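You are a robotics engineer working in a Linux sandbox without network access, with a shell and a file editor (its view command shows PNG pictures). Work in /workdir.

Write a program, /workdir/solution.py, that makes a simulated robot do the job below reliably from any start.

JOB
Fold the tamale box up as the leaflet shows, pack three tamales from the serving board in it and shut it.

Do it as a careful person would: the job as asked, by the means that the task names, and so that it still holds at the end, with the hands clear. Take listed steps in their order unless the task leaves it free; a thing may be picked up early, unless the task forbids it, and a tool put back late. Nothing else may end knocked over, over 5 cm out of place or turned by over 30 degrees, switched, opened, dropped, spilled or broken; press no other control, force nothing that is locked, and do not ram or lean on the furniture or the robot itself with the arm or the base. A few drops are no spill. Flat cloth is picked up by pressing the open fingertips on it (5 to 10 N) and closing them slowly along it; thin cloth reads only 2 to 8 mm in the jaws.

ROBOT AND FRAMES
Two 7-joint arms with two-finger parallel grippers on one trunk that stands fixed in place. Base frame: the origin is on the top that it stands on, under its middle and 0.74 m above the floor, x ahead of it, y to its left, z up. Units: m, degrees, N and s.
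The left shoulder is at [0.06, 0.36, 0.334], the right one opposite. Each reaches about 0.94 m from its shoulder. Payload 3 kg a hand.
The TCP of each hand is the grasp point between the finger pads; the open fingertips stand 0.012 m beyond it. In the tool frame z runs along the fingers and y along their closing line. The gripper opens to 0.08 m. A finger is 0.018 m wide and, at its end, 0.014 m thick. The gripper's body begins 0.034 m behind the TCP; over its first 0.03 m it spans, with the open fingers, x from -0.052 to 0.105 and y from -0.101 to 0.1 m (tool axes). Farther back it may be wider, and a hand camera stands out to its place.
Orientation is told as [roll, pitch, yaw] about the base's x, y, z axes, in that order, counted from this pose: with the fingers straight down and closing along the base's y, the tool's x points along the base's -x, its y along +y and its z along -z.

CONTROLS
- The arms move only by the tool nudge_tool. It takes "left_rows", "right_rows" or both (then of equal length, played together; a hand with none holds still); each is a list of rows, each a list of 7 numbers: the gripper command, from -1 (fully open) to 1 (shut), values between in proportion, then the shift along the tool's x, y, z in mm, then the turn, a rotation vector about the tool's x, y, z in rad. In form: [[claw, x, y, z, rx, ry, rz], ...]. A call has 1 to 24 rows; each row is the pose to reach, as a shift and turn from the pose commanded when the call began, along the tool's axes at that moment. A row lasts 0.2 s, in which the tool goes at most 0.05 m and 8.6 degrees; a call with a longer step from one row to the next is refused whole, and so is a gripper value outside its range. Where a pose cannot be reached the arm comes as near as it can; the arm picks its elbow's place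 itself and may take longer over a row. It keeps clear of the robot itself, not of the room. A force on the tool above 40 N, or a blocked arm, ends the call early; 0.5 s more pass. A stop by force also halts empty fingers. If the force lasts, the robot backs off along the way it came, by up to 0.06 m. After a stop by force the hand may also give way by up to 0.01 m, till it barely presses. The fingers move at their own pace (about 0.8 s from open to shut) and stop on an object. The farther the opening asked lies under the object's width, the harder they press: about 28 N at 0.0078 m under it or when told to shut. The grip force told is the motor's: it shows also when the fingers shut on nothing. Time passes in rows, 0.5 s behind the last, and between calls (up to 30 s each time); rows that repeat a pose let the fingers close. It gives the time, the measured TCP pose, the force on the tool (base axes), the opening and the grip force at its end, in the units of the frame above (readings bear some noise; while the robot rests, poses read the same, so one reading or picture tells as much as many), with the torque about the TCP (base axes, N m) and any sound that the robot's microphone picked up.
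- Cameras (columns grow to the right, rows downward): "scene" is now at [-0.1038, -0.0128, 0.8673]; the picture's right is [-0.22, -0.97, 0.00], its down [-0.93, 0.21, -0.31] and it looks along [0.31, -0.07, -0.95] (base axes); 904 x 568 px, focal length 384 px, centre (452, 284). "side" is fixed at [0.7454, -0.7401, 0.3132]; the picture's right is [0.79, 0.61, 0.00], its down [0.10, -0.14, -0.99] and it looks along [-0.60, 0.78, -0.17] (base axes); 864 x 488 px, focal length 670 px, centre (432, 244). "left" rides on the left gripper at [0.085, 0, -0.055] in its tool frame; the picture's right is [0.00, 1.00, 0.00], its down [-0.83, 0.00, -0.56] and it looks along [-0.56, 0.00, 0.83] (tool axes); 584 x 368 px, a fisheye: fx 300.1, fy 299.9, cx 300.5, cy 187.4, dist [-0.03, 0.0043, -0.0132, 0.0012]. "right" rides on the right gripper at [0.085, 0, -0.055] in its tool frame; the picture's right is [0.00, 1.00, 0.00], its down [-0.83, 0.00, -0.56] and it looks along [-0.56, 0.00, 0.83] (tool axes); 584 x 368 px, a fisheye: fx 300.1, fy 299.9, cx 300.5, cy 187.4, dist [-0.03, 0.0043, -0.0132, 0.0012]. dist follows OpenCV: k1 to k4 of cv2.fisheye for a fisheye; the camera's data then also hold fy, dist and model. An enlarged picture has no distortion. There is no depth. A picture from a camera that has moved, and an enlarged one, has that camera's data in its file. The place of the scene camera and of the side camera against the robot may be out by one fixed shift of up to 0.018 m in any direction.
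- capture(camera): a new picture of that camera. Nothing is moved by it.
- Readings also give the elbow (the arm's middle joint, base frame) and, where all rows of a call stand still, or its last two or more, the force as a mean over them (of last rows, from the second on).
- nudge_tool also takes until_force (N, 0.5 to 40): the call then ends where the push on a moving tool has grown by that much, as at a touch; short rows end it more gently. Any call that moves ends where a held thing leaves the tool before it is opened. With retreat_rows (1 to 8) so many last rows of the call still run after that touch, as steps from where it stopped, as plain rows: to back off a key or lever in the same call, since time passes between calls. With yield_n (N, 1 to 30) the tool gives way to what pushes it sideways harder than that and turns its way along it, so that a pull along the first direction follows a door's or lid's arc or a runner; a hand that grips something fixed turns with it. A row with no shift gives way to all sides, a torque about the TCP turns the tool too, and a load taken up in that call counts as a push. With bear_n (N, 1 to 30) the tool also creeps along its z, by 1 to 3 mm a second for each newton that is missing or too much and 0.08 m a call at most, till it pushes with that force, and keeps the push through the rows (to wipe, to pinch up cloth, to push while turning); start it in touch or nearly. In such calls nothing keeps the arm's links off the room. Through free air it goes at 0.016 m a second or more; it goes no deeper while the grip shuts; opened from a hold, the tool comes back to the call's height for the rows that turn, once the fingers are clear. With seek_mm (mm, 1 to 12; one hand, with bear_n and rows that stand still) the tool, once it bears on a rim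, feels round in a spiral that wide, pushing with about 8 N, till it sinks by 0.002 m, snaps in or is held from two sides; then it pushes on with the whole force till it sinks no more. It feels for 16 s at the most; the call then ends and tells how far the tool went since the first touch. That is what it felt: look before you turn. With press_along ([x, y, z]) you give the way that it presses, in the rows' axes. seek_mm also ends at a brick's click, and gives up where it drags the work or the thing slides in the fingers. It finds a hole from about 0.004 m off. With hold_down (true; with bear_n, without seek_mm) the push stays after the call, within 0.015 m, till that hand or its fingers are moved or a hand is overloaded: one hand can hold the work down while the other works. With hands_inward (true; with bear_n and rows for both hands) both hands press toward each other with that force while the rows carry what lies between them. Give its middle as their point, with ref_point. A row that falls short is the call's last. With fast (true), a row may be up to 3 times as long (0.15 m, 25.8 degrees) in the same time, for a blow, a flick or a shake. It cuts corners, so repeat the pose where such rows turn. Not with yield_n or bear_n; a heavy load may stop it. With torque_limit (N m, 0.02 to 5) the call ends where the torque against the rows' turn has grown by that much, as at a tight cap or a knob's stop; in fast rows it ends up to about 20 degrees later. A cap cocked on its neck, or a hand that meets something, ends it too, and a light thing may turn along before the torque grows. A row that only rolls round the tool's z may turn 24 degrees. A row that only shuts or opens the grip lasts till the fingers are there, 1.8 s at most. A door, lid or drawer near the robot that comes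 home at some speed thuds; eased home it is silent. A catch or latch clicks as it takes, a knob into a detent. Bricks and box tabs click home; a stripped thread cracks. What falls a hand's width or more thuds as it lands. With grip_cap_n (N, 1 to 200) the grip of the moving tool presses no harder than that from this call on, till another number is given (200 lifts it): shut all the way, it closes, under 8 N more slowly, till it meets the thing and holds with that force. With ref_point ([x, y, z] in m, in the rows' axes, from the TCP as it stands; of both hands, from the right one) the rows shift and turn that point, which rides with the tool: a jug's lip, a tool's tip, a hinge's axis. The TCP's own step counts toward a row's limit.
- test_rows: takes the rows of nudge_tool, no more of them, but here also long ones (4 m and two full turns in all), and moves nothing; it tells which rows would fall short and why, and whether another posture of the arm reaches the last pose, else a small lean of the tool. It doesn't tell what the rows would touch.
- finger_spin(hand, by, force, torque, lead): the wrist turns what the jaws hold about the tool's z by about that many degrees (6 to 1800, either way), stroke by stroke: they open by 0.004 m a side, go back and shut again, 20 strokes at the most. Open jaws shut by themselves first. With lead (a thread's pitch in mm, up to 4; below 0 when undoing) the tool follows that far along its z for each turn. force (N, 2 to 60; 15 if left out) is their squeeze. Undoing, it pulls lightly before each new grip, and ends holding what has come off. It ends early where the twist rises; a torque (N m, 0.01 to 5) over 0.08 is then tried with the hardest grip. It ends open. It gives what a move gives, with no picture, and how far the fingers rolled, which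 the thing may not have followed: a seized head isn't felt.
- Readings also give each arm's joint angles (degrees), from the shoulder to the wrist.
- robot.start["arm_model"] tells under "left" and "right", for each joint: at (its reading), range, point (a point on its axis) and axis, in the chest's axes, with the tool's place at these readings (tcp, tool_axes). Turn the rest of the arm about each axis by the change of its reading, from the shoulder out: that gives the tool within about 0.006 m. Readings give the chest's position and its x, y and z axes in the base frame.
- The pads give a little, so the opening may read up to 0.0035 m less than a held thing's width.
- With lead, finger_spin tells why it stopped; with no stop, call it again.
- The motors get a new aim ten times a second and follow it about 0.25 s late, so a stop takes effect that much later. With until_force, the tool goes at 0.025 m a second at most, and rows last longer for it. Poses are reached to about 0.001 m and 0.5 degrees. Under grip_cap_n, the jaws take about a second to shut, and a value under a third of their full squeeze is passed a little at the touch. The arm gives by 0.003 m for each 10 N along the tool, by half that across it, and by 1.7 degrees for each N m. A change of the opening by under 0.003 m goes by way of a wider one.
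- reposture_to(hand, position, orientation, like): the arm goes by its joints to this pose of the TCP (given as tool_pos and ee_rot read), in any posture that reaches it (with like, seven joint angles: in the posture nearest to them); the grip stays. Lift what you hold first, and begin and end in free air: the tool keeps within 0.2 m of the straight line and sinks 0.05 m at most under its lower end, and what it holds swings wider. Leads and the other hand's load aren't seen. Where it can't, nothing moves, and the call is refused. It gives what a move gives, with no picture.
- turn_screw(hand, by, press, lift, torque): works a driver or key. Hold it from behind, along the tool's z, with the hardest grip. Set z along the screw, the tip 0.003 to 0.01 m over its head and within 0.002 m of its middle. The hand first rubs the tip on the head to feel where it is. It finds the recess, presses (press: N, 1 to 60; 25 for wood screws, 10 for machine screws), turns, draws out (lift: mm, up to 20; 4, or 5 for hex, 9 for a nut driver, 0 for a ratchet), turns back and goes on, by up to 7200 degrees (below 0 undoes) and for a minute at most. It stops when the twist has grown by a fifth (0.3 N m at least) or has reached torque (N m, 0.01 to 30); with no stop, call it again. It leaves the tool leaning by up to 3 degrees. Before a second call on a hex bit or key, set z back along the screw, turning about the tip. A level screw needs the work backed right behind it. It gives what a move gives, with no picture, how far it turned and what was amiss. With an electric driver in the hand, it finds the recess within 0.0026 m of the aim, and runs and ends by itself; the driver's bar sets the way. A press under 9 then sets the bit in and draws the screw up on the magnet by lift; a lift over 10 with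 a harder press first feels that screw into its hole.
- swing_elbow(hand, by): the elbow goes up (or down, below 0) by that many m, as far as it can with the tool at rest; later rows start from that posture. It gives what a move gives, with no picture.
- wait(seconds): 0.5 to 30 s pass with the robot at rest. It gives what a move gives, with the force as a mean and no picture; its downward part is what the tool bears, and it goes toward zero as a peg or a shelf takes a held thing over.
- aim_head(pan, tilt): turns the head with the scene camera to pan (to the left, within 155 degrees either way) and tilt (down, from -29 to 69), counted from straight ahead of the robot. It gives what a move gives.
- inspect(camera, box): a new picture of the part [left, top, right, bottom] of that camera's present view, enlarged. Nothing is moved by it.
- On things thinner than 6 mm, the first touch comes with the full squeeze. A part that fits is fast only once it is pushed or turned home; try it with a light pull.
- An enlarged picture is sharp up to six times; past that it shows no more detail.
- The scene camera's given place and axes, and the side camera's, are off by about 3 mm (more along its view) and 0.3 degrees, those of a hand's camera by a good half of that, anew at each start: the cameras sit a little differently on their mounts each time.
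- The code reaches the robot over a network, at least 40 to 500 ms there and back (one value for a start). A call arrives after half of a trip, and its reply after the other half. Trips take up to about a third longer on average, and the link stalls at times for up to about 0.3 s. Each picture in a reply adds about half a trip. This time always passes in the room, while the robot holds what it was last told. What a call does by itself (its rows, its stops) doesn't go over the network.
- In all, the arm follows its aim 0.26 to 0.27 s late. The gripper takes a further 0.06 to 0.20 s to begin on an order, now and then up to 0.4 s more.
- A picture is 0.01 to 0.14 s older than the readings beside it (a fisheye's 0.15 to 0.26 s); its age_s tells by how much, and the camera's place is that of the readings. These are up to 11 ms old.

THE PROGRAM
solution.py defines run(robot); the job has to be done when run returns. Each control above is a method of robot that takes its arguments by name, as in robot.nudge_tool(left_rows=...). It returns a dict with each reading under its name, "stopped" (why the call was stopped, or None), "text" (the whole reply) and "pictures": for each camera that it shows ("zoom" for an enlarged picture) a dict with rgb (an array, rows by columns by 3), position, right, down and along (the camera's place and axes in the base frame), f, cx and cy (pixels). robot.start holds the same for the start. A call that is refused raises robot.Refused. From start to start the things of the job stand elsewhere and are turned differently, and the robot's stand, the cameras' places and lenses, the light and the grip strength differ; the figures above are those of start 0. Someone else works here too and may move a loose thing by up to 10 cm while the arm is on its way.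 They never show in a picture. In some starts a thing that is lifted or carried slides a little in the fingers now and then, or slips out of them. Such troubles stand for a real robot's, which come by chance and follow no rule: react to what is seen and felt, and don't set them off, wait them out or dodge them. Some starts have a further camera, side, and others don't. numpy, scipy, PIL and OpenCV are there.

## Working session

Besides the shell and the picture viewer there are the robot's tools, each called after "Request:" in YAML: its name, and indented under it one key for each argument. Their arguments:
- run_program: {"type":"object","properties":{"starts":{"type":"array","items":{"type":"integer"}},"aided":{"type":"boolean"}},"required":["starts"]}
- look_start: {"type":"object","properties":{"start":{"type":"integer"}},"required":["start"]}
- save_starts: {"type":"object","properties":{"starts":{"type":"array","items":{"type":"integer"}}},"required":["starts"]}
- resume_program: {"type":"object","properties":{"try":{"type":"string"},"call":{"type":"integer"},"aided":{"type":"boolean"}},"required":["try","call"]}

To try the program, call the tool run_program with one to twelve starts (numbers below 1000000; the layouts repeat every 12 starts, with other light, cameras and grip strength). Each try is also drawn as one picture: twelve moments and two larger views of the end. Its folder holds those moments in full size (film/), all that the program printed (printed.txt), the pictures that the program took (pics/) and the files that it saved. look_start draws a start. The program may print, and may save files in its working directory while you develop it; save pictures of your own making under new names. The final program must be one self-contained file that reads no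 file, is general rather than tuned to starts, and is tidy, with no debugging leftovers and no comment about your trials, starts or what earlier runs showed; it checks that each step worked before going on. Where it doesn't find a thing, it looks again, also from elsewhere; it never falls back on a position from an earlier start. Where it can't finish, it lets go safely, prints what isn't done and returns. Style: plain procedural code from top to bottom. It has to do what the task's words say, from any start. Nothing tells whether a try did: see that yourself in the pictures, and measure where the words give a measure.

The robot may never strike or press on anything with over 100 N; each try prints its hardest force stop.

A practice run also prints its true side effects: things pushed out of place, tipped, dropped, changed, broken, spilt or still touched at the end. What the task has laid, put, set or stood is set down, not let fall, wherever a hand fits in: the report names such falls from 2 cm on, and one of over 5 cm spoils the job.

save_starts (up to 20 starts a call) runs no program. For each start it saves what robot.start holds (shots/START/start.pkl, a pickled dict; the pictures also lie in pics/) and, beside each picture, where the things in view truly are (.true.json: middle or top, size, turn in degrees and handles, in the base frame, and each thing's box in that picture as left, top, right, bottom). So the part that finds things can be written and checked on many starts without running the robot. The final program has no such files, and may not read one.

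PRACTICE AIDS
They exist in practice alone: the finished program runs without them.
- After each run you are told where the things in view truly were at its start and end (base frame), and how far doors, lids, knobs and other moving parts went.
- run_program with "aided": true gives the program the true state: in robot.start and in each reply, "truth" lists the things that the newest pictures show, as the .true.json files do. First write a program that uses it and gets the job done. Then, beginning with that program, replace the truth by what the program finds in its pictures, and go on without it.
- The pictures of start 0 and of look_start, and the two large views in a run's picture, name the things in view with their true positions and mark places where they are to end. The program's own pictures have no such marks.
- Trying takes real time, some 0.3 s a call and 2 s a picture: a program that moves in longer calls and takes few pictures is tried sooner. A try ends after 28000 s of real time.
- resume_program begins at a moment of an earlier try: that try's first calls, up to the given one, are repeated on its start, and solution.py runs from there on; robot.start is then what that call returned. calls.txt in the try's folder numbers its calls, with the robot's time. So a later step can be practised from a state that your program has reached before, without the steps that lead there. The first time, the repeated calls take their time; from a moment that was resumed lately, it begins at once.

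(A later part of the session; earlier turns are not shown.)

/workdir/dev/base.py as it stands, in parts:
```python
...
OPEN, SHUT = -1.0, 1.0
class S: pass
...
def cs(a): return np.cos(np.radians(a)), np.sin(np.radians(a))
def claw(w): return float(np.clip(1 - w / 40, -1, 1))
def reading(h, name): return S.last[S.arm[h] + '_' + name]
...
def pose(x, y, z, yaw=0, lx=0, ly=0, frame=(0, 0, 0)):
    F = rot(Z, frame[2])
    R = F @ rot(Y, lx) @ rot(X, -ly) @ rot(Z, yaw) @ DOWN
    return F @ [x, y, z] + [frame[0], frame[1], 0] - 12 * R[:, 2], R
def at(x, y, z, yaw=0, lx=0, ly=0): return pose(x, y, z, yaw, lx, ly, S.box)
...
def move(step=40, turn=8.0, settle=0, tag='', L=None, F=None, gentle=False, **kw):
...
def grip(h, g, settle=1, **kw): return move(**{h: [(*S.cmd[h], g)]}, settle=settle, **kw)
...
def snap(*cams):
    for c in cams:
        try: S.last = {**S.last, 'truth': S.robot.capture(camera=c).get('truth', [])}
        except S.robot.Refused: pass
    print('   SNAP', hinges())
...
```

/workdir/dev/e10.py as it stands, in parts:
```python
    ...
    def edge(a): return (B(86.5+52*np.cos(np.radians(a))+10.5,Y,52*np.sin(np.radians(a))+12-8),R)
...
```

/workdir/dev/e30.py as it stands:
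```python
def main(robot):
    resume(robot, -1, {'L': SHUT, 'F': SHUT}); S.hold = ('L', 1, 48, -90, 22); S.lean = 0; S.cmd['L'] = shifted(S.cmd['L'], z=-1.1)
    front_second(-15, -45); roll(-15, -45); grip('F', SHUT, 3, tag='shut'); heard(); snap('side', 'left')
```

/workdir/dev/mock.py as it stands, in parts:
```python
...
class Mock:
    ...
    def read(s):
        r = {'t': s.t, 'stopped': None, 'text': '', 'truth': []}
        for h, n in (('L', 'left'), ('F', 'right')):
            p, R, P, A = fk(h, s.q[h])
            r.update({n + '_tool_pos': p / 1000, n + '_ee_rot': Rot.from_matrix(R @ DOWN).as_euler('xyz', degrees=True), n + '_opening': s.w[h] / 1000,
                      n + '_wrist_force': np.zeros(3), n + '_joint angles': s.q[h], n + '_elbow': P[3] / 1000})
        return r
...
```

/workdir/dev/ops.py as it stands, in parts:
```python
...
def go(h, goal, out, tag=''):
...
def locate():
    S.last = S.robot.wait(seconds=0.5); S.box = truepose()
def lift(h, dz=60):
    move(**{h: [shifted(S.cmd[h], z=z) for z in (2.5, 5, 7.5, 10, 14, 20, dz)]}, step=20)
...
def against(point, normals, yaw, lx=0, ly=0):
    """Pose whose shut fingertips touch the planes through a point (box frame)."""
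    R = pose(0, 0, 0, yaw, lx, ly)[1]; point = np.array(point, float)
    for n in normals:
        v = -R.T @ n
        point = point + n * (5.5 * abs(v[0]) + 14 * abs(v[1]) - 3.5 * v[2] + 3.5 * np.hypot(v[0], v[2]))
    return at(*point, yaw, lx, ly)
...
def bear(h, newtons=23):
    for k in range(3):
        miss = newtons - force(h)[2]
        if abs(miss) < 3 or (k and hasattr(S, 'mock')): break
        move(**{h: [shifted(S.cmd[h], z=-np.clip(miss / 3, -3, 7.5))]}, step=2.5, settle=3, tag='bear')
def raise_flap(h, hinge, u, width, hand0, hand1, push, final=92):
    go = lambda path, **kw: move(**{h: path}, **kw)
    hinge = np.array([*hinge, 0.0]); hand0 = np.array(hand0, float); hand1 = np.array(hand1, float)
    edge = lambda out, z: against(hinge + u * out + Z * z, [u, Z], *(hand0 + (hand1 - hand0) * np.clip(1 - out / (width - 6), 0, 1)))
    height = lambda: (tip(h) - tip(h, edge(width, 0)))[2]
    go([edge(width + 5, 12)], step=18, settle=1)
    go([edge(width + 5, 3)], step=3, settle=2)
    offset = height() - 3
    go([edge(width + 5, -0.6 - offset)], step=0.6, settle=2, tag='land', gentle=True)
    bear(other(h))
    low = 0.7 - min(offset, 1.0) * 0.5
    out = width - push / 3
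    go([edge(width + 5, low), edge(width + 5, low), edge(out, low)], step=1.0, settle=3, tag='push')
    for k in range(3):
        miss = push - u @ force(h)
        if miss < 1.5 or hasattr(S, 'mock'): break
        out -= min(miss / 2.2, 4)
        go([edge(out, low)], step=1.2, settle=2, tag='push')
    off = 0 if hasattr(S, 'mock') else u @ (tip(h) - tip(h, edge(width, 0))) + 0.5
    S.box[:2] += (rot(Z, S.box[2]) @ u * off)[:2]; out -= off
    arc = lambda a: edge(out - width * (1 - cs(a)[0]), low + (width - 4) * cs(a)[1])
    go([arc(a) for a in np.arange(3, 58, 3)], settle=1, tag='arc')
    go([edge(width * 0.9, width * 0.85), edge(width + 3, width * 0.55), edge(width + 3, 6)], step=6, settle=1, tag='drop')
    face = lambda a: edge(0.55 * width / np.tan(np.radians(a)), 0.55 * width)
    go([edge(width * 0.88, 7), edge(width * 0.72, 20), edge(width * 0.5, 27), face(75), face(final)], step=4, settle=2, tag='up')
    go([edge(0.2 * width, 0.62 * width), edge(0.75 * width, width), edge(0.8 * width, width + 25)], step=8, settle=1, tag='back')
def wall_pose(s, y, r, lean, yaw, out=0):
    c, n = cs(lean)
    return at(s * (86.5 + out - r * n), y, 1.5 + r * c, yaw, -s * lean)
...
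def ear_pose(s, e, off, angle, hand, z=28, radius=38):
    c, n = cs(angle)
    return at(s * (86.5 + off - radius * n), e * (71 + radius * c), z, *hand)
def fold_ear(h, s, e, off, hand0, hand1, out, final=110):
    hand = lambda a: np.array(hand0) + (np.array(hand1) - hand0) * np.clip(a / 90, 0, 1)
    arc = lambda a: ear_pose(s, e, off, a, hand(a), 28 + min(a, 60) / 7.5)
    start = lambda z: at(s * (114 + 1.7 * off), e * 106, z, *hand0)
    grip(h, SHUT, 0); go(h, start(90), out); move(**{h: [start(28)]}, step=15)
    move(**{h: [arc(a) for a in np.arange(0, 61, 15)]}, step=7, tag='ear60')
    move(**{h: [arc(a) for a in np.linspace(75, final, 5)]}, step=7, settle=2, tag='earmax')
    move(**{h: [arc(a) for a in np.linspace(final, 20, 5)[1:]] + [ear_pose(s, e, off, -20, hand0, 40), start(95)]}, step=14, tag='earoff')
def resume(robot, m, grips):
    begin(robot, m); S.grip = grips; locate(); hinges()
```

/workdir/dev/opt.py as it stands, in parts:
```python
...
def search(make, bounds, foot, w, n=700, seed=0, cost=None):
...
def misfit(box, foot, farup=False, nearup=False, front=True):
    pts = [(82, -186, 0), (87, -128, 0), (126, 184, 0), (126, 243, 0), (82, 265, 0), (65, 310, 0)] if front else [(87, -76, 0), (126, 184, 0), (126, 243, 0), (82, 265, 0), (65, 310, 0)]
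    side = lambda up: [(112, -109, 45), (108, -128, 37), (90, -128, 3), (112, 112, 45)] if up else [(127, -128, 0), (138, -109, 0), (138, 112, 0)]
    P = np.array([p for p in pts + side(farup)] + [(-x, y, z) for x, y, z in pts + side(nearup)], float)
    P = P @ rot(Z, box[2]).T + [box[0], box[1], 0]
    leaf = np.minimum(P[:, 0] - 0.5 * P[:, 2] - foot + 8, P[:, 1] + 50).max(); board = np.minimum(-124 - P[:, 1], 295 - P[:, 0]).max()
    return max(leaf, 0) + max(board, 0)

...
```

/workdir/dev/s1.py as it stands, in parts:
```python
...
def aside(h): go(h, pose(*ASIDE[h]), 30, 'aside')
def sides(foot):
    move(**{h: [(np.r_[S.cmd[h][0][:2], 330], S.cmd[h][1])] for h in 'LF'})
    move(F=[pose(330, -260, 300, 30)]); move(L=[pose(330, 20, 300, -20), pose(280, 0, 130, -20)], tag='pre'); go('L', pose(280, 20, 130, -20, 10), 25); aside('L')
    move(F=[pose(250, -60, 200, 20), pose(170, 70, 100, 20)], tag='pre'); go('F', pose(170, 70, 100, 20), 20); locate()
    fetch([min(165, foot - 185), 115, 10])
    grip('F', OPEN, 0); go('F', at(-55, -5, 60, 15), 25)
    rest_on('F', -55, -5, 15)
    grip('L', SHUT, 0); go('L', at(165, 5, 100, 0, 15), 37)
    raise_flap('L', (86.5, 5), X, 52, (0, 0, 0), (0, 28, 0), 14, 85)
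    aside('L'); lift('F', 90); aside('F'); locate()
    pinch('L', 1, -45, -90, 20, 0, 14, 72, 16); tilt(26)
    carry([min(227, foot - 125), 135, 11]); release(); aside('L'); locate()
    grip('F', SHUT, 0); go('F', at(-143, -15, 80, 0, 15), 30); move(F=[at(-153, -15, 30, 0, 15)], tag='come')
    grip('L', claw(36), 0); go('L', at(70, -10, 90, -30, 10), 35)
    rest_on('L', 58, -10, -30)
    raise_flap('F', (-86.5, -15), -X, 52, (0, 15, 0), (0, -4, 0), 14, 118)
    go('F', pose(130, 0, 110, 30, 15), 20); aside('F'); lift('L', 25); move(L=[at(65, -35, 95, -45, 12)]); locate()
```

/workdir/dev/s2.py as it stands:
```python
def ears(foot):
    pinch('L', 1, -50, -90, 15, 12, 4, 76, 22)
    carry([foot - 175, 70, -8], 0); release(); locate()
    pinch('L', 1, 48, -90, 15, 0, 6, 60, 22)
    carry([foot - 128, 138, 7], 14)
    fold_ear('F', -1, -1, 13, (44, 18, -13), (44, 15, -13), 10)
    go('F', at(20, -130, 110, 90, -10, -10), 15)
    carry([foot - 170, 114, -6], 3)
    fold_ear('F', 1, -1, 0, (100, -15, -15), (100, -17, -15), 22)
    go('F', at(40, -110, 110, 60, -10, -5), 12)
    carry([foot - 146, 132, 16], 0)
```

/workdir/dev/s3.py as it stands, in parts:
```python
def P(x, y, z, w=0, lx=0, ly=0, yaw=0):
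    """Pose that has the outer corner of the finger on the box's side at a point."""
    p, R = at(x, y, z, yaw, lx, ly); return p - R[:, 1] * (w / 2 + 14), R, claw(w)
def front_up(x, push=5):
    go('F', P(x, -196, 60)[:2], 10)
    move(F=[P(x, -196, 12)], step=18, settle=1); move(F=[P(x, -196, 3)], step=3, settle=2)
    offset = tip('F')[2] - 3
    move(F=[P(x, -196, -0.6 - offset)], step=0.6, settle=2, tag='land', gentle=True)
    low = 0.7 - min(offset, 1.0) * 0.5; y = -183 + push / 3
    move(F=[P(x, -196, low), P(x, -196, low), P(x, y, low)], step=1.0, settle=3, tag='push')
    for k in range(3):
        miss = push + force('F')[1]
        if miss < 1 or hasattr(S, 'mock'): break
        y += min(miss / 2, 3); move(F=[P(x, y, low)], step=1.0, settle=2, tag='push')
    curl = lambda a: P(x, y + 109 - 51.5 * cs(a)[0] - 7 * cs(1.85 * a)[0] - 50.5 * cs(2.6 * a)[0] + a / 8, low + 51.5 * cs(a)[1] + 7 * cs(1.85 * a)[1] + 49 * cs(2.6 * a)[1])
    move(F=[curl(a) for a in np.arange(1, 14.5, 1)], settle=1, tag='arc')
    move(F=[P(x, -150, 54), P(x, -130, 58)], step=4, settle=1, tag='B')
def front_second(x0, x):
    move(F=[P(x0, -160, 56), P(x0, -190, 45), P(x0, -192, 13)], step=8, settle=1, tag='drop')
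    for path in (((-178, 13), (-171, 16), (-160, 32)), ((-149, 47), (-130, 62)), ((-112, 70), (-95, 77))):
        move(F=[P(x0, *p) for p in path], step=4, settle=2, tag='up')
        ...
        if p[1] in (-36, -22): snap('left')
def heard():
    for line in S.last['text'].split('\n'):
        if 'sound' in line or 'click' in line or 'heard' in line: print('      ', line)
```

Request:
resume_program:
  try: "053_start7"
  call: 110
  aided: true

```text
start 7: the program ran to its end; ended at 288 s after 19 calls; force stops 0; side effects: tamale box left side is still touched; picture: runs/054_start7/film.png
truly, at the start (base frame, m): tamale box middle [0.139, -0.133, 0.002], turned 174.0 degrees; tamale middle [0.146, 0.195, 0.022], turned -180.0 degrees; tamale box inside top [0.139, -0.135, 0.003], turned 174.0 degrees; tamale middle [0.228, 0.195, 0.022], turned -175.0 degrees; tamale middle [0.064, 0.195, 0.022], turned 175.0 degrees; box leaflet middle [0.466, -0.182, 0.133], turned -87.0 degrees; door lever middle [0.772, 0.612, 0.281], turned to -0.0 degrees (shut 0.0, open 40.0); tamale box left front ear middle [0.261, -0.045, 0.002], turned to -0.0 degrees (shut 90.0, open 0.0); serving board middle [0.146, 0.195, 0.006], turned -90.0 degrees; tamale box left side middle [0.252, -0.144, 0.002], turned to -0.0 degrees (shut 90.0, open 0.0)
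truly, at the end (base frame, m): tamale box middle [0.223, -0.133, 0.002], turned 164.0 degrees; tamale middle [0.146, 0.195, 0.022], turned -180.0 degrees; tamale box inside top [0.222, -0.134, 0.003], turned 164.0 degrees; tamale middle [0.228, 0.195, 0.022], turned -175.0 degrees; tamale middle [0.064, 0.195, 0.022], turned 175.0 degrees; tamale box right front ear middle [0.17, -0.026, 0.036], turned to 53.1 degrees (shut 90.0, open 0.0); tamale box left side middle [0.306, -0.156, 0.028], turned to 89.5 degrees (shut 90.0, open 0.0); tamale box left back ear middle [0.279, -0.252, 0.028], turned to 0.0 degrees (shut 90.0, open 0.0); tamale box front wall middle [0.25, -0.035, 0.002], turned to 1.3 degrees (shut 90.0, open 0.0); tamale box wall top middle [0.258, -0.007, 0.005], turned to 37.7 degrees (shut 90.0, open 0.0); tamale box right side middle [0.126, -0.106, 0.025], turned to 59.9 degrees (shut 90.0, open 0.0); tamale box inner wall middle [0.264, 0.014, 0.024], turned to 1.9 degrees (shut 90.0, open 0.0); tamale box left front ear middle [0.301, -0.072, 0.028], turned to 73.0 degrees (shut 90.0, open 0.0); tamale box back wall middle [0.195, -0.23, 0.002], turned to 0.1 degrees (shut 90.0, open 0.0); tamale box left lid wing middle [0.267, -0.352, 0.002], turned to 0.1 degrees (shut 90.0, open 0.0); box leaflet middle [0.466, -0.182, 0.133], turned -87.0 degrees
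truly, parts that move: door lever turns from 0 (shut) to 40 (open) degrees: -0 at the start, -0 to -0 on the way, -0 at the end; tamale box left front ear turns from 90 (shut) to 0 (open) degrees: -0 at the start, -0 to 73.8 on the way, 73 at the end; tamale box left side turns from 90 (shut) to 0 (open) degrees: -0 at the start, -0 to 89.8 on the way, 89.5 at the end; tamale box left back ear turns from 90 (shut) to 0 (open) degrees: 0 at the start, 0 to 0 on the way, 0 at the end; tamale box right front ear turns from 90 (shut) to 0 (open) degrees: 68.3 at the start, 53.1 to 68.3 on the way, 53.1 at the end; tamale box back wall turns from 90 (shut) to 0 (open) degrees: 0.1 at the start, 0.1 to 0.2 on the way, 0.1 at the end; tamale box wall top turns from 90 (shut) to 0 (open) degrees: 0.4 at the start, 0.2 to 69.8 on the way, 37.7 at the end; tamale box front wall turns from 90 (shut) to 0 (open) degrees: -0 at the start, -0 to 13.7 on the way, 1.3 at the end
drop t=259 F=[-14.6 -205.2 12.3] e=[0.4 0.8 -0.7] f=[-0.4 0.1 0.1] q4,5=154,-62  | inner=2 Ffe=73 Fs=90 Nfe=68 top=35 box=[224.0 133.0 16.0]
up t=263 F=[-14.6 -172.2 30.7] e=[0.4 1.8 -1.3] f=[-0.9 -1.6 1.3] q4,5=153,-53  | front=2 inner=8 Ffe=73 Fs=90 Nfe=68 top=55 box=[224.0 133.0 16.0]
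up t=266 F=[-15.6 -142.7 61.1] e=[-0.6 1.3 -0.9] f=[-0.5 -1.9 -1.4] q4,5=153,-40  | front=14 inner=10 Ffe=74 Fs=88 Nfe=68 top=65 box=[223.0 133.0 15.0]
up t=269 F=[-15.1 -107.3 76.6] e=[-0.1 1.7 -0.4] f=[-0.2 0.2 0.1] q4,5=149,-36  | inner=2 Ffe=73 Fs=90 Nfe=68 Ns=56 top=38 box=[223.0 133.0 15.0]
r-74,81 t=271 F=[-29.9 -92.4 79.3] e=[0.0 1.5 -0.4] f=[-0.1 0.1 0.1] q4,5=151,-41  | inner=2 Ffe=73 Fs=90 Nfe=68 Ns=56 top=38 box=[223.0 133.0 15.0]
r-50,78 t=274 F=[-43.7 -76.0 73.9] e=[0.8 1.8 -0.2] f=[-0.4 0.0 0.3] q4,5=151,-57  | inner=2 Ffe=73 Fs=90 Nfe=68 Ns=56 top=38 box=[223.0 133.0 15.0]
r-36,70 t=275 F=[-43.9 -66.6 65.1] e=[0.6 1.1 -0.5] f=[-0.0 -0.2 -0.1] q4,5=148,-63  | inner=2 Ffe=73 Fs=90 Nfe=68 Ns=56 top=38 box=[223.0 133.0 15.0]
   SNAP inner=2 Ffe=73 Fs=90 Nfe=68 Ns=56 top=38 box=[223.0 133.0 15.0]
r-24,58 t=277 F=[-43.1 -58.1 52.2] e=[1.3 1.5 -0.8] f=[1.3 -0.4 1.2] q4,5=146,-67  | inner=2 Ffe=73 Fs=90 Nfe=68 Ns=56 top=38 box=[223.0 133.0 15.0]
r-22,44 t=279 F=[-42.3 -56.8 40.8] e=[2.2 1.0 0.5] f=[5.5 -3.5 5.1] q4,5=144,-67  | inner=2 Ffe=73 Fs=89 Nfe=65 Ns=69 top=38 box=[220.0 135.0 14.0]
   SNAP inner=2 Ffe=73 Fs=89 Nfe=65 Ns=69 top=38 box=[220.0 135.0 14.0]
r-26,32 t=281 F=[-42.6 -57.7 30.5] e=[2.1 1.2 0.8] f=[6.0 -3.9 5.5] q4,5=143,-67  | inner=2 Ffe=73 Fs=89 Nfe=62 Ns=79 top=38 box=[217.0 137.0 12.0]
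r-32,22 t=283 F=[-44.7 -59.9 21.6] e=[0.2 1.6 0.6] f=[0.1 0.3 -0.1] q4,5=142,-68  | inner=2 Ffe=73 Fs=90 Nfe=53 Ns=60 top=38 box=[222.0 133.0 16.0]
r-42,18 t=284 F=[-45.1 -64.6 16.8] e=[-0.1 1.9 -1.2] f=[-0.0 0.3 -0.3] q4,5=142,-66  | inner=2 Ffe=73 Fs=90 Nfe=53 Ns=60 top=38 box=[223.0 133.0 16.0]
r-53,18 t=286 F=[-45.1 -69.7 16.8] e=[-0.1 1.8 -1.2] f=[-0.4 -0.1 -0.0] q4,5=143,-66  | inner=2 Ffe=73 Fs=90 Nfe=53 Ns=60 top=38 box=[223.0 133.0 16.0]
shut t=287 F=[-45.1 -69.6 16.7] e=[-0.1 1.9 -1.3] f=[-0.1 0.1 -0.2] q4,5=143,-66  | inner=2 Ffe=73 Fs=90 Nfe=53 Ns=60 top=38 box=[223.0 133.0 16.0]
   SNAP inner=2 Ffe=73 Fs=90 Nfe=53 Ns=60 top=38 box=[223.0 133.0 16.0]
```

```bash
cd /workdir; export OMP_NUM_THREADS=1
python3 - <<'E'
s=open('dev/s3.py').read()
s=s[:s.index('def front_second')]+'''def J(x, y, z, w, lx=0, ly=0):
    """Pose that has the inner corner of the outer finger at a point."""
    p, R = at(x, y, z, 0, lx, ly); return p + R[:, 1] * w / 2, R, claw(w)
def front_second(x):
    move(F=[P(x, -160, 56), P(x, -190, 55), J(x, -190, 55, 72), J(x, -184, 14, 66)], step=10, settle=1, tag='drop')
    move(F=[J(x, -125.5 - 57 * cs(a)[0] - 1.5, 57 * cs(a)[1] - 18, 57 * cs(a)[0] * 1.2) for a in np.arange(35, 91, 5)], step=6, settle=4, tag='pinch')
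    print(reading('F', 'opening'))
    hold = lambda a: (*at(x, -75.5 - 51.5 * cs(a)[0], 39 + 51.5 * cs(a)[1]), SHUT)
    for a0 in (0, 45): move(F=[hold(a) for a in np.arange(a0 + 5, a0 + 46, 5)], step=6, settle=2, tag='lift')
    move(F=[J(x, -85, 90, 25), J(x, -105, 90, 45), J(x, -125, 100, 60), J(x, -125, 125, 60), P(x, -135, 120), P(x, -135, 50)], step=12, settle=1, tag='round')
def roll(x0, x):
    for p in ((x0, -100, 52, 0, 0, -6), (x0 * 0.5 + x * 0.5, -74, 62, 12, -3, -12), (x, -54, 68, 28, -7, -15), (x, -36, 66, 32, -7, -15), (x, -24, 58, 42, -7, -15), (x, -22, 44, 43, -7, -12), (x, -26, 32, 38, -7, -8),
              (x, -32, 22, 31, -7, -4), (x, -42, 18, 21, -7, 0), (x, -53, 18, 9, -7, 0)):
        move(F=[P(*p)], step=4, settle=2, tag=f'r{p[1]},{p[2]}'); heard()
        if p[1] in (-36, -22): snap('left')
'''+s[s.index('def heard'):]
open('dev/s3.py','w').write(s)
E
sed -i 's/front_second(-15, -45)/front_second(-15)/' dev/e30.py
cat dev/base.py dev/ops.py dev/s1.py dev/s2.py dev/s3.py dev/e30.py > solution.py; python3 -c "import ast;ast.parse(open('solution.py').read())"
```

```text
(no output)
```

Request:
resume_program:
  try: "053_start7"
  call: 110
  aided: true

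```text
start 7: the program ran to its end; ended at 291 s after 16 calls; force stops 4, the hardest at 46 N; side effects: tamale box roll is still touched; tamale box inner is still touched; tamale box left side is still touched; picture: runs/055_start7/film.png
truly, at the start (base frame, m): tamale box middle [0.139, -0.133, 0.002], turned 174.0 degrees; tamale middle [0.146, 0.195, 0.022], turned -180.0 degrees; tamale box inside top [0.139, -0.135, 0.003], turned 174.0 degrees; tamale middle [0.228, 0.195, 0.022], turned -175.0 degrees; tamale middle [0.064, 0.195, 0.022], turned 175.0 degrees; box leaflet middle [0.466, -0.182, 0.133], turned -87.0 degrees; door lever middle [0.772, 0.612, 0.281], turned to -0.0 degrees (shut 0.0, open 40.0); tamale box left front ear middle [0.261, -0.045, 0.002], turned to -0.0 degrees (shut 90.0, open 0.0); serving board middle [0.146, 0.195, 0.006], turned -90.0 degrees; tamale box left side middle [0.252, -0.144, 0.002], turned to -0.0 degrees (shut 90.0, open 0.0)
truly, at the end (base frame, m): tamale box middle [0.22, -0.137, 0.002], turned 166.0 degrees; tamale middle [0.146, 0.195, 0.022], turned -180.0 degrees; tamale box inside top [0.22, -0.138, 0.003], turned 166.0 degrees; tamale middle [0.228, 0.195, 0.022], turned -175.0 degrees; tamale middle [0.064, 0.195, 0.022], turned 175.0 degrees; tamale box inner wall middle [0.238, -0.067, 0.054], turned to 4.6 degrees (shut 90.0, open 0.0); tamale box left side middle [0.304, -0.157, 0.028], turned to 90.2 degrees (shut 90.0, open 0.0); tamale box left back ear middle [0.28, -0.255, 0.028], turned to 0.0 degrees (shut 90.0, open 0.0); tamale box right front ear middle [0.153, -0.064, 0.037], turned to 123.4 degrees (shut 90.0, open 0.0); tamale box wall top middle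 [0.244, -0.04, 0.047], turned to 104.7 degrees (shut 90.0, open 0.0); tamale box front wall middle [0.242, -0.05, 0.024], turned to 56.6 degrees (shut 90.0, open 0.0); tamale box right side middle [0.121, -0.112, 0.023], turned to 53.8 degrees (shut 90.0, open 0.0); tamale box back wall middle [0.196, -0.234, 0.002], turned to 0.0 degrees (shut 90.0, open 0.0); tamale box left front ear middle [0.293, -0.081, 0.028], turned to 88.4 degrees (shut 90.0, open 0.0); tamale box left lid wing middle [0.271, -0.355, 0.002], turned to 0.8 degrees (shut 90.0, open 0.0); box leaflet middle [0.466, -0.182, 0.133], turned -87.0 degrees
truly, parts that move: door lever turns from 0 (shut) to 40 (open) degrees: -0 at the start, -0 to -0 on the way, -0 at the end; tamale box left front ear turns from 90 (shut) to 0 (open) degrees: -0 at the start, -0 to 89.5 on the way, 88.4 at the end; tamale box left side turns from 90 (shut) to 0 (open) degrees: -0 at the start, -0 to 90.4 on the way, 90.2 at the end; tamale box inner wall turns from 90 (shut) to 0 (open) degrees: 15 at the start, -7.2 to 15 on the way, 4.6 at the end; tamale box left back ear turns from 90 (shut) to 0 (open) degrees: 0 at the start, 0 to 0 on the way, 0 at the end; tamale box wall top turns from 90 (shut) to 0 (open) degrees: 69.6 at the start, 9.4 to 106.6 on the way, 104.7 at the end; tamale box front wall turns from 90 (shut) to 0 (open) degrees: 0.3 at the start, -0.3 to 86.8 on the way, 56.6 at the end; tamale box right front ear turns from 90 (shut) to 0 (open) degrees: 68.3 at the start, 68.3 to 130.3 on the way, 123.4 at the end
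drop t=260 F=[-13.9 -149.7 11.4] e=[1.1 1.3 -2.6] f=[-0.4 0.3 -0.3] q4,5=149,-58  | inner=2 Ffe=73 Fs=90 Nfe=68 Ns=56 top=35 box=[224.0 133.0 16.0]
pinch t=264 F=[-14.9 -127.2 37.0] e=[0.1 -0.2 -2.0] f=[-1.3 -5.9 1.2] q4,5=149,-49  | front=9 inner=11 Ffe=73 Fs=90 Nfe=68 Ns=56 top=70 box=[223.0 133.0 15.0]
0.0026
lift t=267 F=[-14.4 -110.2 73.7] e=[0.6 1.7 -1.7] f=[0.5 -0.5 -4.2] q4,5=149,-37  | front=48 inner=3 Ffe=87 Fs=90 Nfe=68 Ns=56 top=37 box=[223.0 131.0 16.0] tilt=1
lift t=270 F=[-14.6 -73.9 88.8] e=[0.4 1.6 -1.7] f=[0.5 -2.8 -5.3] q4,5=144,-34  | back=2 front=87 inner=-7 Ffe=90 Fs=90 Nfe=88 Ns=55 top=9 box=[222.0 132.0 15.0] tilt=2
round t=274 F=[-15.6 -146.4 56.9] e=[-0.6 2.6 6.9] f=[-4.1 -5.0 31.1] q4,5=154,-40  | inner=14 Ffe=73 Fs=90 Nfe=69 top=73 box=[223.0 132.0 16.0]
r-100,52 t=277 F=[-15.4 -113.1 49.0] e=[-0.4 0.8 -1.6] f=[-1.0 -2.8 1.1] q4,5=151,-44  | front=16 inner=10 Ffe=74 Fs=88 Nfe=77 Ns=55 top=104 box=[223.0 132.0 16.0]
r-74,62 t=279 F=[-28.9 -91.5 57.4] e=[0.8 2.1 -0.5] f=[1.2 -0.8 1.5] q4,5=152,-52  | front=35 inner=8 Ffe=84 Fs=89 Nfe=98 Ns=55 top=107 box=[221.0 133.0 15.0]
r-54,68 t=281 F=[-42.1 -79.8 61.1] e=[2.0 1.3 0.3] f=[3.1 -1.3 1.5] q4,5=151,-67  | front=51 inner=7 Ffe=87 Fs=89 Nfe=114 Ns=54 top=99 box=[221.0 133.0 14.0]
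r-36,66 t=284 F=[-43.0 -65.2 59.8] e=[1.1 -0.2 1.5] f=[4.7 -6.0 12.6] q4,5=151,-58  | front=67 Ffe=88 Fs=89 Nfe=129 Ns=59 top=98 box=[220.0 134.0 14.0]
   SNAP front=67 Ffe=88 Fs=89 Nfe=129 Ns=59 top=98 box=[220.0 134.0 14.0]
   STOP r-24,58 in row 4 (left hand): the force on the tool passed its limit at 46 N (the readings are from  4
   STOP r-24,58 in row 8 (left hand): the force on the tool passed its limit at 46 N (the readings are from  4
   STOP r-24,58 in row 8 (left hand): the force on the tool passed its limit at 43 N (the readings are from  3
r-24,58 t=291 F=[-46.9 -62.6 57.9] e=[0.0 0.0 0.0] f=[-1.3 -2.2 7.3] q4,5=150,-58 in row 7 (left hand): the force on the tool passed its limit at 44 N (the readings | front=57 inner=5 Ffe=88 Fs=90 Nfe=123 Ns=54 top=105 box=[220.0 137.0 14.0]
    L q [-11, 14, 25, 165, -78, 6, 16] elbow [213, 356, 623]
    F q [60, 17, -1, 150, -58, -6, 101] elbow [144, -207, 607]
   SNAP front=57 inner=5 Ffe=88 Fs=90 Nfe=123 Ns=54 top=105 box=[220.0 137.0 14.0]
ABORTED
```

```bash
cd /workdir; cut -c1-170 runs/044_start7/printed.txt | tail -22; sed -n 52,70p runs/044_start7/calls.txt
```

```text
aside t=96 L=[116.2 33.7 270.0] e=[-0.3 0.4 -0.0] f=[-0.5 -0.2 0.7] q4,5=152,-20  | Fs=64 box=[211.0 134.0 9.0]
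go t=103 F=[-143.1 -14.9 79.6] e=[-0.1 0.1 -0.4] f=[-0.4 -0.4 0.2] q4,5=141,-28  | Fs=64 box=[211.0 134.0 9.0]
come t=104 F=[-151.7 -13.7 29.0] e=[1.3 1.3 -1.0] f=[0.7 0.6 0.0] q4,5=139,-34  | Fs=64 box=[211.0 134.0 9.0]
go t=107 L=[69.9 -10.4 89.9] e=[-0.1 -0.4 -0.1] f=[0.1 -0.8 0.6] q4,5=163,-51  | Fs=64 box=[211.0 134.0 9.0]
land t=116 F=[-153.8 -14.2 2.5] e=[-0.6 0.8 0.0] f=[-0.3 -1.3 3.5] q4,5=138,-37  | Fs=63 box=[210.0 134.0 9.0]
bear t=118 L=[58.3 -10.7 3.0] e=[0.3 -0.7 7.2] f=[1.0 5.3 27.2] q4,5=158,-97  | Fs=63 box=[210.0 134.0 9.0]
bear t=119 L=[58.3 -10.8 3.1] e=[0.3 -0.8 5.9] f=[1.0 3.7 20.9] q4,5=158,-97  | Fs=63 box=[210.0 134.0 9.0]
push t=123 F=[-148.4 -15.8 2.6] e=[-4.9 -0.8 -0.4] f=[-11.2 -0.7 5.3] q4,5=138,-37  | Fs=63 box=[211.0 134.0 9.0]
push t=124 F=[-147.5 -16.3 2.8] e=[-5.2 -1.3 -0.2] f=[-13.0 -0.1 2.0] q4,5=138,-36  | Fs=63 box=[212.0 134.0 9.0]
arc t=129 F=[-122.6 -14.5 46.8] e=[-4.2 0.5 4.5] f=[-12.3 -0.9 12.5] q4,5=140,-38  | Fs=63 Ns=57 box=[213.0 134.0 8.0]
drop t=132 F=[-150.5 -14.6 7.1] e=[0.7 0.4 -0.4] f=[0.5 0.4 0.0] q4,5=138,-37  | Fs=63 Ns=25 box=[212.0 134.0 9.0]
up t=137 F=[-82.0 -14.7 27.8] e=[-1.9 0.3 -1.2] f=[-4.2 -0.1 1.1] q4,5=138,-50  | Fs=63 Ns=118 box=[212.0 134.0 9.0]
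back t=141 F=[-137.5 -15.3 77.7] e=[0.3 -0.3 -0.6] f=[-0.4 0.5 -0.3] q4,5=141,-26  | Fs=63 Ns=60 box=[212.0 134.0 9.0]
go t=142 F=[-140.5 -70.2 110.0] e=[-0.5 -0.2 0.0] f=[-0.3 -0.6 -0.3] q4,5=152,-19  | Fs=63 Ns=60 box=[212.0 134.0 9.0]
aside t=146 F=[23.6 -291.7 170.1] e=[0.0 -0.4 0.1] f=[0.5 0.5 -0.3] q4,5=165,-32  | Fs=63 Ns=60 box=[212.0 134.0 9.0]
bear t=147 L=[59.3 -11.4 3.3] e=[1.5 -1.4 3.1] f=[2.3 -0.4 13.2] q4,5=158,-97  | Fs=63 Ns=60 box=[212.0 134.0 9.0]
bear t=148 L=[58.9 -10.1 3.3] e=[1.1 -0.1 1.4] f=[1.4 -1.9 6.8] q4,5=158,-97  | Fs=63 Ns=59 box=[211.0 135.0 9.0]
drag t=150 L=[64.1 47.8 3.2] e=[6.3 57.8 1.3] f=[-0.3 1.4 1.3] q4,5=158,-97 stopped in row 3 (right hand): the force on the tool passed its limit at 40 N (the readings ar
    L q [-41, 50, 62, 158, -97, 43, 88] elbow [308, 478, 506]
    F q [-90, 37, 122, 165, -32, 50, 34] elbow [128, -519, 612]
   SNAP Fs=63 Ns=59 box=[211.0 132.0 8.0]
ABORTED
52 113.8 s nudge_tool
53 115.7 s nudge_tool
54 117.5 s nudge_tool
55 119.0 s nudge_tool
56 122.6 s nudge_tool
57 124.0 s nudge_tool
58 128.7 s nudge_tool
59 131.7 s nudge_tool
60 137.2 s nudge_tool
61 140.6 s nudge_tool
62 142.2 s reposture_to
63 145.5 s reposture_to
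64 147.1 s nudge_tool
65 148.5 s nudge_tool
66 149.8 s nudge_tool
67 149.9 s capture
```

```bash
cd /workdir; cat > dev/e31.py <<'E'
def main(robot):
    resume(robot, -1, {'L': claw(36), 'F': SHUT})
    def over(a, r=36):
        c, n = cs(a); return against([-86.5 - r * c + 1.5 * -n, -15, 1.5 + r * n - 1.5 * c], [np.array([-n, 0, -c])], 0, -4)
    for a in (128, 136, 143, 150, 157, 164): move(F=[over(a)], step=2.5, settle=2, tag=f'a{a}')
    snap('left')
    move(F=[over(a) for a in (150, 130, 110, 90, 70, 60)], step=8, settle=2, tag='back')
    snap('side')
E
cat dev/base.py dev/ops.py dev/s1.py dev/s2.py dev/s3.py dev/e31.py > solution.py; python3 -c "import ast;ast.parse(open('solution.py').read())"
```

```text
(no output)
```

Request:
resume_program:
  try: "044_start7"
  call: 60
  aided: true

```text
start 7: the program ran to its end; ended at 151 s after 10 calls; force stops 0; side effects: tamale box is still touched; picture: runs/056_start7/film.png
truly, at the start (base frame, m): tamale box middle [0.139, -0.133, 0.002], turned 174.0 degrees; tamale middle [0.146, 0.195, 0.022], turned -180.0 degrees; tamale box inside top [0.139, -0.135, 0.003], turned 174.0 degrees; tamale middle [0.228, 0.195, 0.022], turned -175.0 degrees; tamale middle [0.064, 0.195, 0.022], turned 175.0 degrees; box leaflet middle [0.466, -0.182, 0.133], turned -87.0 degrees; door lever middle [0.772, 0.612, 0.281], turned to -0.0 degrees (shut 0.0, open 40.0); tamale box left front ear middle [0.261, -0.045, 0.002], turned to -0.0 degrees (shut 90.0, open 0.0); serving board middle [0.146, 0.195, 0.006], turned -90.0 degrees; tamale box left side middle [0.252, -0.144, 0.002], turned to -0.0 degrees (shut 90.0, open 0.0)
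truly, at the end (base frame, m): tamale box middle [0.212, -0.135, 0.002], turned 171.0 degrees; tamale middle [0.146, 0.195, 0.022], turned -180.0 degrees; tamale box inside top [0.212, -0.136, 0.003], turned 171.0 degrees; tamale middle [0.228, 0.195, 0.022], turned -175.0 degrees; tamale middle [0.064, 0.195, 0.022], turned 175.0 degrees; tamale box right side middle [0.126, -0.122, 0.028], turned to 90.2 degrees (shut 90.0, open 0.0); tamale box left side middle [0.309, -0.149, 0.025], turned to 62.8 degrees (shut 90.0, open 0.0); tamale box right front ear middle [0.127, -0.024, 0.028], turned to -29.6 degrees (shut 90.0, open 0.0); tamale box left front ear middle [0.324, -0.051, 0.025], turned to 0.0 degrees (shut 90.0, open 0.0); tamale box front wall middle [0.227, -0.035, 0.002], turned to 0.0 degrees (shut 90.0, open 0.0); tamale box right back ear middle [0.097, -0.214, 0.028], turned to -31.8 degrees (shut 90.0, open 0.0); tamale box left back ear middle [0.294, -0.248, 0.025], turned to 0.0 degrees (shut 90.0, open 0.0); tamale box back wall middle [0.197, -0.234, 0.002], turned to 0.1 degrees (shut 90.0, open 0.0); tamale box wall top middle [0.232, -0.005, 0.002], turned to 0.4 degrees (shut 90.0, open 0.0); tamale box inner wall middle [0.236, 0.024, 0.002], turned to -0.0 degrees (shut 90.0, open 0.0); box leaflet middle [0.466, -0.182, 0.133], turned -87.0 degrees
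truly, parts that move: door lever turns from 0 (shut) to 40 (open) degrees: -0 at the start, -0 to -0 on the way, -0 at the end; tamale box left front ear turns from 90 (shut) to 0 (open) degrees: -0 at the start, -0 to -0 on the way, 0 at the end; tamale box left side turns from 90 (shut) to 0 (open) degrees: -0 at the start, -0 to 115.3 on the way, 62.8 at the end; tamale box inner wall turns from 90 (shut) to 0 (open) degrees: -0 at the start, -0 to -0 on the way, -0 at the end; tamale box wall top turns from 90 (shut) to 0 (open) degrees: -0 at the start, -0 to 0.5 on the way, 0.4 at the end; tamale box front wall turns from 90 (shut) to 0 (open) degrees: -0 at the start, -0 to 0.2 on the way, 0 at the end; tamale box right front ear turns from 90 (shut) to 0 (open) degrees: -0 at the start, -60.2 to 0.2 on the way, -29.6 at the end; tamale box left back ear turns from 90 (shut) to 0 (open) degrees: 0 at the start, 0 to 0 on the way, 0 at the end
a128 t=139 F=[-68.8 -15.0 35.3] e=[0.9 -0.0 1.3] f=[-2.2 -0.3 1.7] q4,5=137,-49  | Fs=63 Ns=130 box=[212.0 135.0 9.0]
a136 t=141 F=[-64.4 -15.1 31.8] e=[0.2 -0.1 1.1] f=[-5.6 -0.9 2.5] q4,5=137,-49  | Fs=63 Nbe=-5 Nfe=-5 Ns=137 box=[212.0 135.0 9.0]
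a143 t=142 F=[-61.7 -15.1 28.6] e=[-0.9 -0.1 1.4] f=[-6.9 -1.0 6.8] q4,5=136,-50  | Fs=63 Nbe=-17 Nfe=-17 Ns=143 box=[212.0 135.0 9.0]
a150 t=144 F=[-59.3 -15.2 25.6] e=[-1.8 -0.2 2.4] f=[-10.1 0.9 10.1] q4,5=136,-50  | Fs=63 Nbe=-30 Nfe=-30 Ns=148 box=[212.0 135.0 9.0]
a157 t=146 F=[-56.7 -15.3 21.1] e=[-1.9 -0.3 2.4] f=[-9.6 -2.0 8.0] q4,5=135,-51  | Fs=63 Nbe=-56 Nfe=-56 Ns=154 box=[212.0 135.0 9.0]
a164 t=148 F=[-55.5 -15.1 19.0] e=[-2.9 -0.1 5.0] f=[-10.7 -3.9 14.7] q4,5=135,-51  | Fs=63 Nbe=-66 Nfe=-60 Ns=157 box=[212.0 135.0 9.0]
   SNAP Fs=63 Nbe=-66 Nfe=-60 Ns=157 box=[212.0 135.0 9.0]
back t=151 F=[-111.8 -16.0 27.6] e=[2.6 -1.0 0.7] f=[0.1 0.4 -0.1] q4,5=139,-49  | Fs=63 Nbe=-32 Nfe=-30 Ns=90 box=[212.0 135.0 9.0]
   SNAP Fs=63 Nbe=-32 Nfe=-30 Ns=90 box=[212.0 135.0 9.0]
```

```bash
cd /workdir; python3 - <<'E'
s=open('dev/ops.py').read()
s=s.replace("start = lambda z: at(s * (114 + 1.7 * off), e * 106, z, *hand0)","start = lambda z: at(s * (114 if s > 0 else 134), e * 106, z, *hand0)")
s=s.replace("""    go([edge(0.2 * width, 0.62 * width), edge(0.75""","""    if over:
        def lie(a, r=36):
            c, n = cs(a); return against(hinge + u * (r * c + 1.5 * n) + Z * (1.5 + r * n - 1.5 * c), [u * n - Z * c], *hand1)
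        go([lie(a) for a in np.linspace(128, over, 5)], step=2.5, settle=2, tag='over')
        go([lie(a) for a in (140, 120, 100, 80, 65)] + [edge(0.5 * width, width + 25)], step=8, settle=1, tag='back'); return
    go([edge(0.2 * width, 0.62 * width), edge(0.75""").replace("push, final=92):","push, final=92, over=0):")
open('dev/ops.py','w').write(s)
s=open('dev/s1.py').read().replace("14, 118)","14, 118, 155)"); open('dev/s1.py','w').write(s)
s=open('dev/s2.py').read().replace("fold_ear('F', -1, -1, 13,","fold_ear('F', -1, -1, 0,"); open('dev/s2.py','w').write(s)
s=open('dev/s3.py').read().replace("J(x, -125, 100, 60), J(x, -125, 125, 60), P(x, -135, 120), P(x, -135, 50)]","J(x, -130, 95, 70), J(x, -150, 120, 70), P(x, -160, 115), P(x, -160, 50)]")
s=s.replace("    move(F=[P(x, -150, 54), P(x, -130, 58)], step=4, settle=1, tag='B')","    move(F=[P(x, -150, 52), P(x, -130, 55)], step=4, settle=1, tag='B')")
open('dev/s3.py','w').write(s)
E
cat > dev/e31.py <<'E'
def main(robot):
    resume(robot, -1, {'L': claw(36), 'F': SHUT}); foot = 370
    move(F=[at(-75, -15, 36, 0, -4), at(-112, -15, 30, 0, -4), at(-120, -15, 80, 0, 5)], step=8, settle=1, tag='back')
    go('F', pose(130, 0, 110, 30, 15), 20); aside('F'); lift('L', 25); move(L=[at(65, -35, 95, -45, 12)]); locate()
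    ears(foot); bear('L', 15)
    front_up(-15); front_second(-15); roll(-15, -45); grip('F', SHUT, 3, tag='shut'); heard(); snap('side', 'left')
E
cat dev/base.py dev/ops.py dev/s1.py dev/s2.py dev/s3.py dev/e31.py > solution.py; python3 -c "import ast;ast.parse(open('solution.py').read())"; sed -n 60,68p runs/056_start7/calls.txt
```

```text
60 135.9 s nudge_tool
61 137.0 s wait
62 139.2 s nudge_tool
63 140.9 s nudge_tool
64 142.5 s nudge_tool
65 144.2 s nudge_tool
66 145.8 s nudge_tool
67 147.5 s nudge_tool
68 147.6 s capture
```

Request:
resume_program:
  try: "056_start7"
  call: 66
  aided: true

```text
start 7: the program ran to its end; ended at 223 s after 34 calls; force stops 1, the hardest at 40 N; side effects: tamale box left side is still touched; tamale box left front ear is still touched; picture: runs/057_start7/film.png
truly, at the start (base frame, m): tamale box middle [0.139, -0.133, 0.002], turned 174.0 degrees; tamale middle [0.146, 0.195, 0.022], turned -180.0 degrees; tamale box inside top [0.139, -0.135, 0.003], turned 174.0 degrees; tamale middle [0.228, 0.195, 0.022], turned -175.0 degrees; tamale middle [0.064, 0.195, 0.022], turned 175.0 degrees; box leaflet middle [0.466, -0.182, 0.133], turned -87.0 degrees; door lever middle [0.772, 0.612, 0.281], turned to -0.0 degrees (shut 0.0, open 40.0); tamale box left front ear middle [0.261, -0.045, 0.002], turned to -0.0 degrees (shut 90.0, open 0.0); serving board middle [0.146, 0.195, 0.006], turned -90.0 degrees; tamale box left side middle [0.252, -0.144, 0.002], turned to -0.0 degrees (shut 90.0, open 0.0)
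truly, at the end (base frame, m): tamale box middle [0.2, -0.117, 0.002], turned -174.0 degrees; tamale middle [0.146, 0.195, 0.022], turned -180.0 degrees; tamale box inside top [0.2, -0.119, 0.003], turned -174.0 degrees; tamale middle [0.228, 0.195, 0.022], turned -175.0 degrees; tamale middle [0.064, 0.195, 0.022], turned 175.0 degrees; tamale box left front ear middle [0.273, -0.009, 0.028], turned to 3.9 degrees (shut 90.0, open 0.0); tamale box left side middle [0.285, -0.108, 0.028], turned to 92.7 degrees (shut 90.0, open 0.0); tamale box left back ear middle [0.295, -0.208, 0.028], turned to -0.1 degrees (shut 90.0, open 0.0); tamale box back wall middle [0.21, -0.217, 0.002], turned to -0.0 degrees (shut 90.0, open 0.0); tamale box front wall middle [0.19, -0.017, 0.002], turned to 0.2 degrees (shut 90.0, open 0.0); tamale box wall top middle [0.187, 0.013, 0.002], turned to 1.2 degrees (shut 90.0, open 0.0); tamale box inner wall middle [0.184, 0.042, 0.003], turned to 1.3 degrees (shut 90.0, open 0.0); tamale box left lid wing middle [0.322, -0.305, 0.002], turned to 0.2 degrees (shut 90.0, open 0.0); box leaflet middle [0.466, -0.182, 0.133], turned -87.0 degrees; tamale box lid middle [0.22, -0.312, 0.002], turned to 0.0 degrees (shut 90.0, open 0.0); tamale box right side middle [0.113, -0.126, 0.028], turned to 88.6 degrees (shut 90.0, open 0.0)
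truly, parts that move: door lever turns from 0 (shut) to 40 (open) degrees: -0 at the start, -0 to -0 on the way, -0 at the end; tamale box left front ear turns from 90 (shut) to 0 (open) degrees: -0 at the start, -0 to 9.1 on the way, 3.9 at the end; tamale box left side turns from 90 (shut) to 0 (open) degrees: -0 at the start, -0 to 109 on the way, 92.7 at the end; tamale box right side turns from 90 (shut) to 0 (open) degrees: 118.1 at the start, 80.7 to 155.3 on the way, 88.6 at the end; tamale box right front ear turns from 90 (shut) to 0 (open) degrees: 0.1 at the start, -59.7 to 68.8 on the way, 34.9 at the end; tamale box front wall turns from 90 (shut) to 0 (open) degrees: 0.1 at the start, -5.7 to 0.2 on the way, 0.2 at the end; tamale box right back ear turns from 90 (shut) to 0 (open) degrees: 0.1 at the start, -59.7 to 0.1 on the way, -27.6 at the end; tamale box left back ear turns from 90 (shut) to 0 (open) degrees: 0 at the start, -0.1 to 0 on the way, -0.1 at the end
back t=151 F=[-117.8 -15.7 78.7] e=[2.2 -0.7 -1.3] f=[-0.0 -0.1 0.5] q4,5=142,-26  | Fs=63 Nbe=-28 Nfe=-28 Ns=88 box=[212.0 135.0 9.0]
aside t=156 F=[64.7 -380.2 190.1] e=[0.3 -0.5 0.1] f=[-0.3 -0.8 0.7] q4,5=161,-30  | Fs=63 Nbe=-28 Nfe=-28 Ns=88 box=[212.0 134.0 9.0]
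   REFUSED L [-57, 52, 84, 158, -64, 51, 50] [-48, 14, 89, 162, -70, 25, 25]
   REFUSED L [-48, 44, 85, 160, -88, 52, 32] [-48, 14, 89, 162, -70, 25, 25]
   POSTURE [-48, 14, 89, 162, -70, 25, 25] [-48, 44, 85, 160, -88, 52, 32]
pinch t=172 L=[79.5 -48.5 16.4] e=[-2.4 1.5 -6.7] f=[-0.1 0.2 0.1] q4,5=155,-102  | Fs=101 Nbe=-28 Nfe=-28 Ns=88 box=[206.0 132.0 9.0]
carry t=175 L=[83.1 -49.7 17.1] e=[-3.4 0.3 -6.4] f=[-0.1 -0.0 0.1] q4,5=143,-86  | Fs=89 Nbe=-28 Nfe=-28 Ns=88 box=[191.0 67.0 -8.0]
release t=179 L=[93.5 -49.5 79.3] e=[-3.0 0.5 -7.2] f=[-0.6 0.3 -1.1] q4,5=146,-76  | Fs=64 Nbe=-28 Nfe=-28 Ns=88 box=[186.0 68.0 -9.0]
pinch t=193 L=[86.8 47.1 25.3] e=[0.3 -0.9 1.8] f=[0.8 1.9 7.9] q4,5=158,-67  | Fs=90 Nbe=-28 Ns=88 box=[186.0 69.0 -9.0]
carry t=196 L=[81.4 46.9 24.3] e=[0.2 -1.1 1.5] f=[-0.9 -1.9 6.4] q4,5=159,-113  | Fs=103 Nbe=-28 Ns=88 box=[242.0 139.0 7.0]
ear60 t=206 F=[-58.3 -93.9 35.2] e=[-4.7 -3.9 -0.8] f=[-10.4 -8.0 2.1] q4,5=151,25  | back=2 front=-6 Fs=106 Nfe=54 Ns=96 top=3 box=[247.0 142.0 6.0] tilt=2
earmax t=208 F=[-61.3 -64.9 34.7] e=[-10.5 -6.9 -1.3] f=[-21.5 -22.6 7.4] q4,5=147,22  | front=-4 Fs=109 Nfe=69 Ns=93 top=3 box=[248.0 157.0 -1.0] tilt=1
earoff t=212 F=[-134.6 -106.2 95.8] e=[-0.6 -0.2 0.8] f=[-0.2 -0.4 -0.4] q4,5=159,50  | front=-2 Fs=105 Nfe=35 Ns=89 box=[243.0 141.0 6.0] tilt=1
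carry t=218 L=[86.3 48.4 24.6] e=[0.9 0.4 1.1] f=[0.6 1.6 7.8] q4,5=161,-80  | front=-2 Fs=93 Ns=89 box=[201.0 117.0 -6.0] tilt=1
 t=222 F=[114.0 -106.7 28.5] e=[0.0 0.0 0.0] f=[0.4 -1.7 1.2] q4,5=146,-114 in row 5 (left hand): the force on the tool passed its limit at 40 N (the readings | Ffe=9 Fs=93 Ns=89 box=[200.0 117.0 -6.0]
    L q [-4, 16, 29, 161, -81, 9, 9] elbow [221, 330, 616]
    F q [-11, 37, 54, 146, -114, 29, 47] elbow [297, -340, 556]
   SNAP Ffe=4 Fs=93 Ns=89 box=[200.0 117.0 -6.0]
ABORTED
```

```bash
cd /workdir; export OMP_NUM_THREADS=1; cat > /tmp/o6.py <<'E'
import sys; sys.path.insert(0,'/workdir/dev')
exec(open('/workdir/dev/opt.py').read())
foot=float(sys.argv[1]); kind=sys.argv[2]
def make(v):
    S.box=np.array([v['cx'],v['cy'],v['yaw']])
    h0=np.array((v['a'],v['lx0'],v['ly'])); h1=np.array((v['a'],v['lx1'],v['ly']))
    path=[at(-140,-108,z,*h0) for z in (90,12)]+[ear_pose(-1,-1,0,a,h0+(h1-h0)*np.clip((a-40)/60,0,1),z,44) for a,z in ((10,18),(60,30),(110,36))]+[ear_pose(-1,-1,0,20,h1,90)]
    return [{'L':(v['sH'],[wall_pose(1,v['hy'],22,v['lean'],-90)]),'F':(v['sP'],path)}]
B=dict(cx=(foot-210,foot-105),cy=(55,160),yaw=(-20,45),sH=(0,50),sP=(-10,50),lx0=(-12,-3),lx1=(-12,10),ly=(-15,-3),lean=(-10,20),a=(-20,130),hy=(20,55))
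def cost(v): return 2*misfit([v['cx'],v['cy'],v['yaw']],foot,True,True)+abs(v['lx0']-v['lx1'])/10
print(kind,end=' '); search(make,B,foot,{'F':0,'L':3},n=900,cost=cost,seed=int(sys.argv[3]))
E
(python3 /tmp/o6.py 350 nf 0 & python3 /tmp/o6.py 350 nf 1; wait)
```

```text
nf foot 350.0 score -1 {'cx': 218, 'cy': 160, 'yaw': 14, 'sH': 0, 'sP': 35, 'lx0': -5, 'lx1': -7, 'ly': -14, 'lean': 10, 'a': 118, 'hy': 55}
    {'L': [17, 12, 0, 163, -120, 6, 61], 'F': [-14, 36, 78, 158, -94, 28, 16]} arms=43(hand/hand) Llim=11(j4) Fpole=35(hand/) Fself=61(strip/l2)
nf foot 350.0 score -5 {'cx': 210, 'cy': 114, 'yaw': 13, 'sH': 0, 'sP': 0, 'lx0': -10, 'lx1': -10, 'ly': -7, 'lean': 7, 'a': 106, 'hy': 47}
    {'L': [25, 13, 0, 162, -96, 4, 44], 'F': [70, -2, 5, 168, -57, 6, 12]} arms=41(hand/hand) Llim=12(j4) Flim=6(j4)
```

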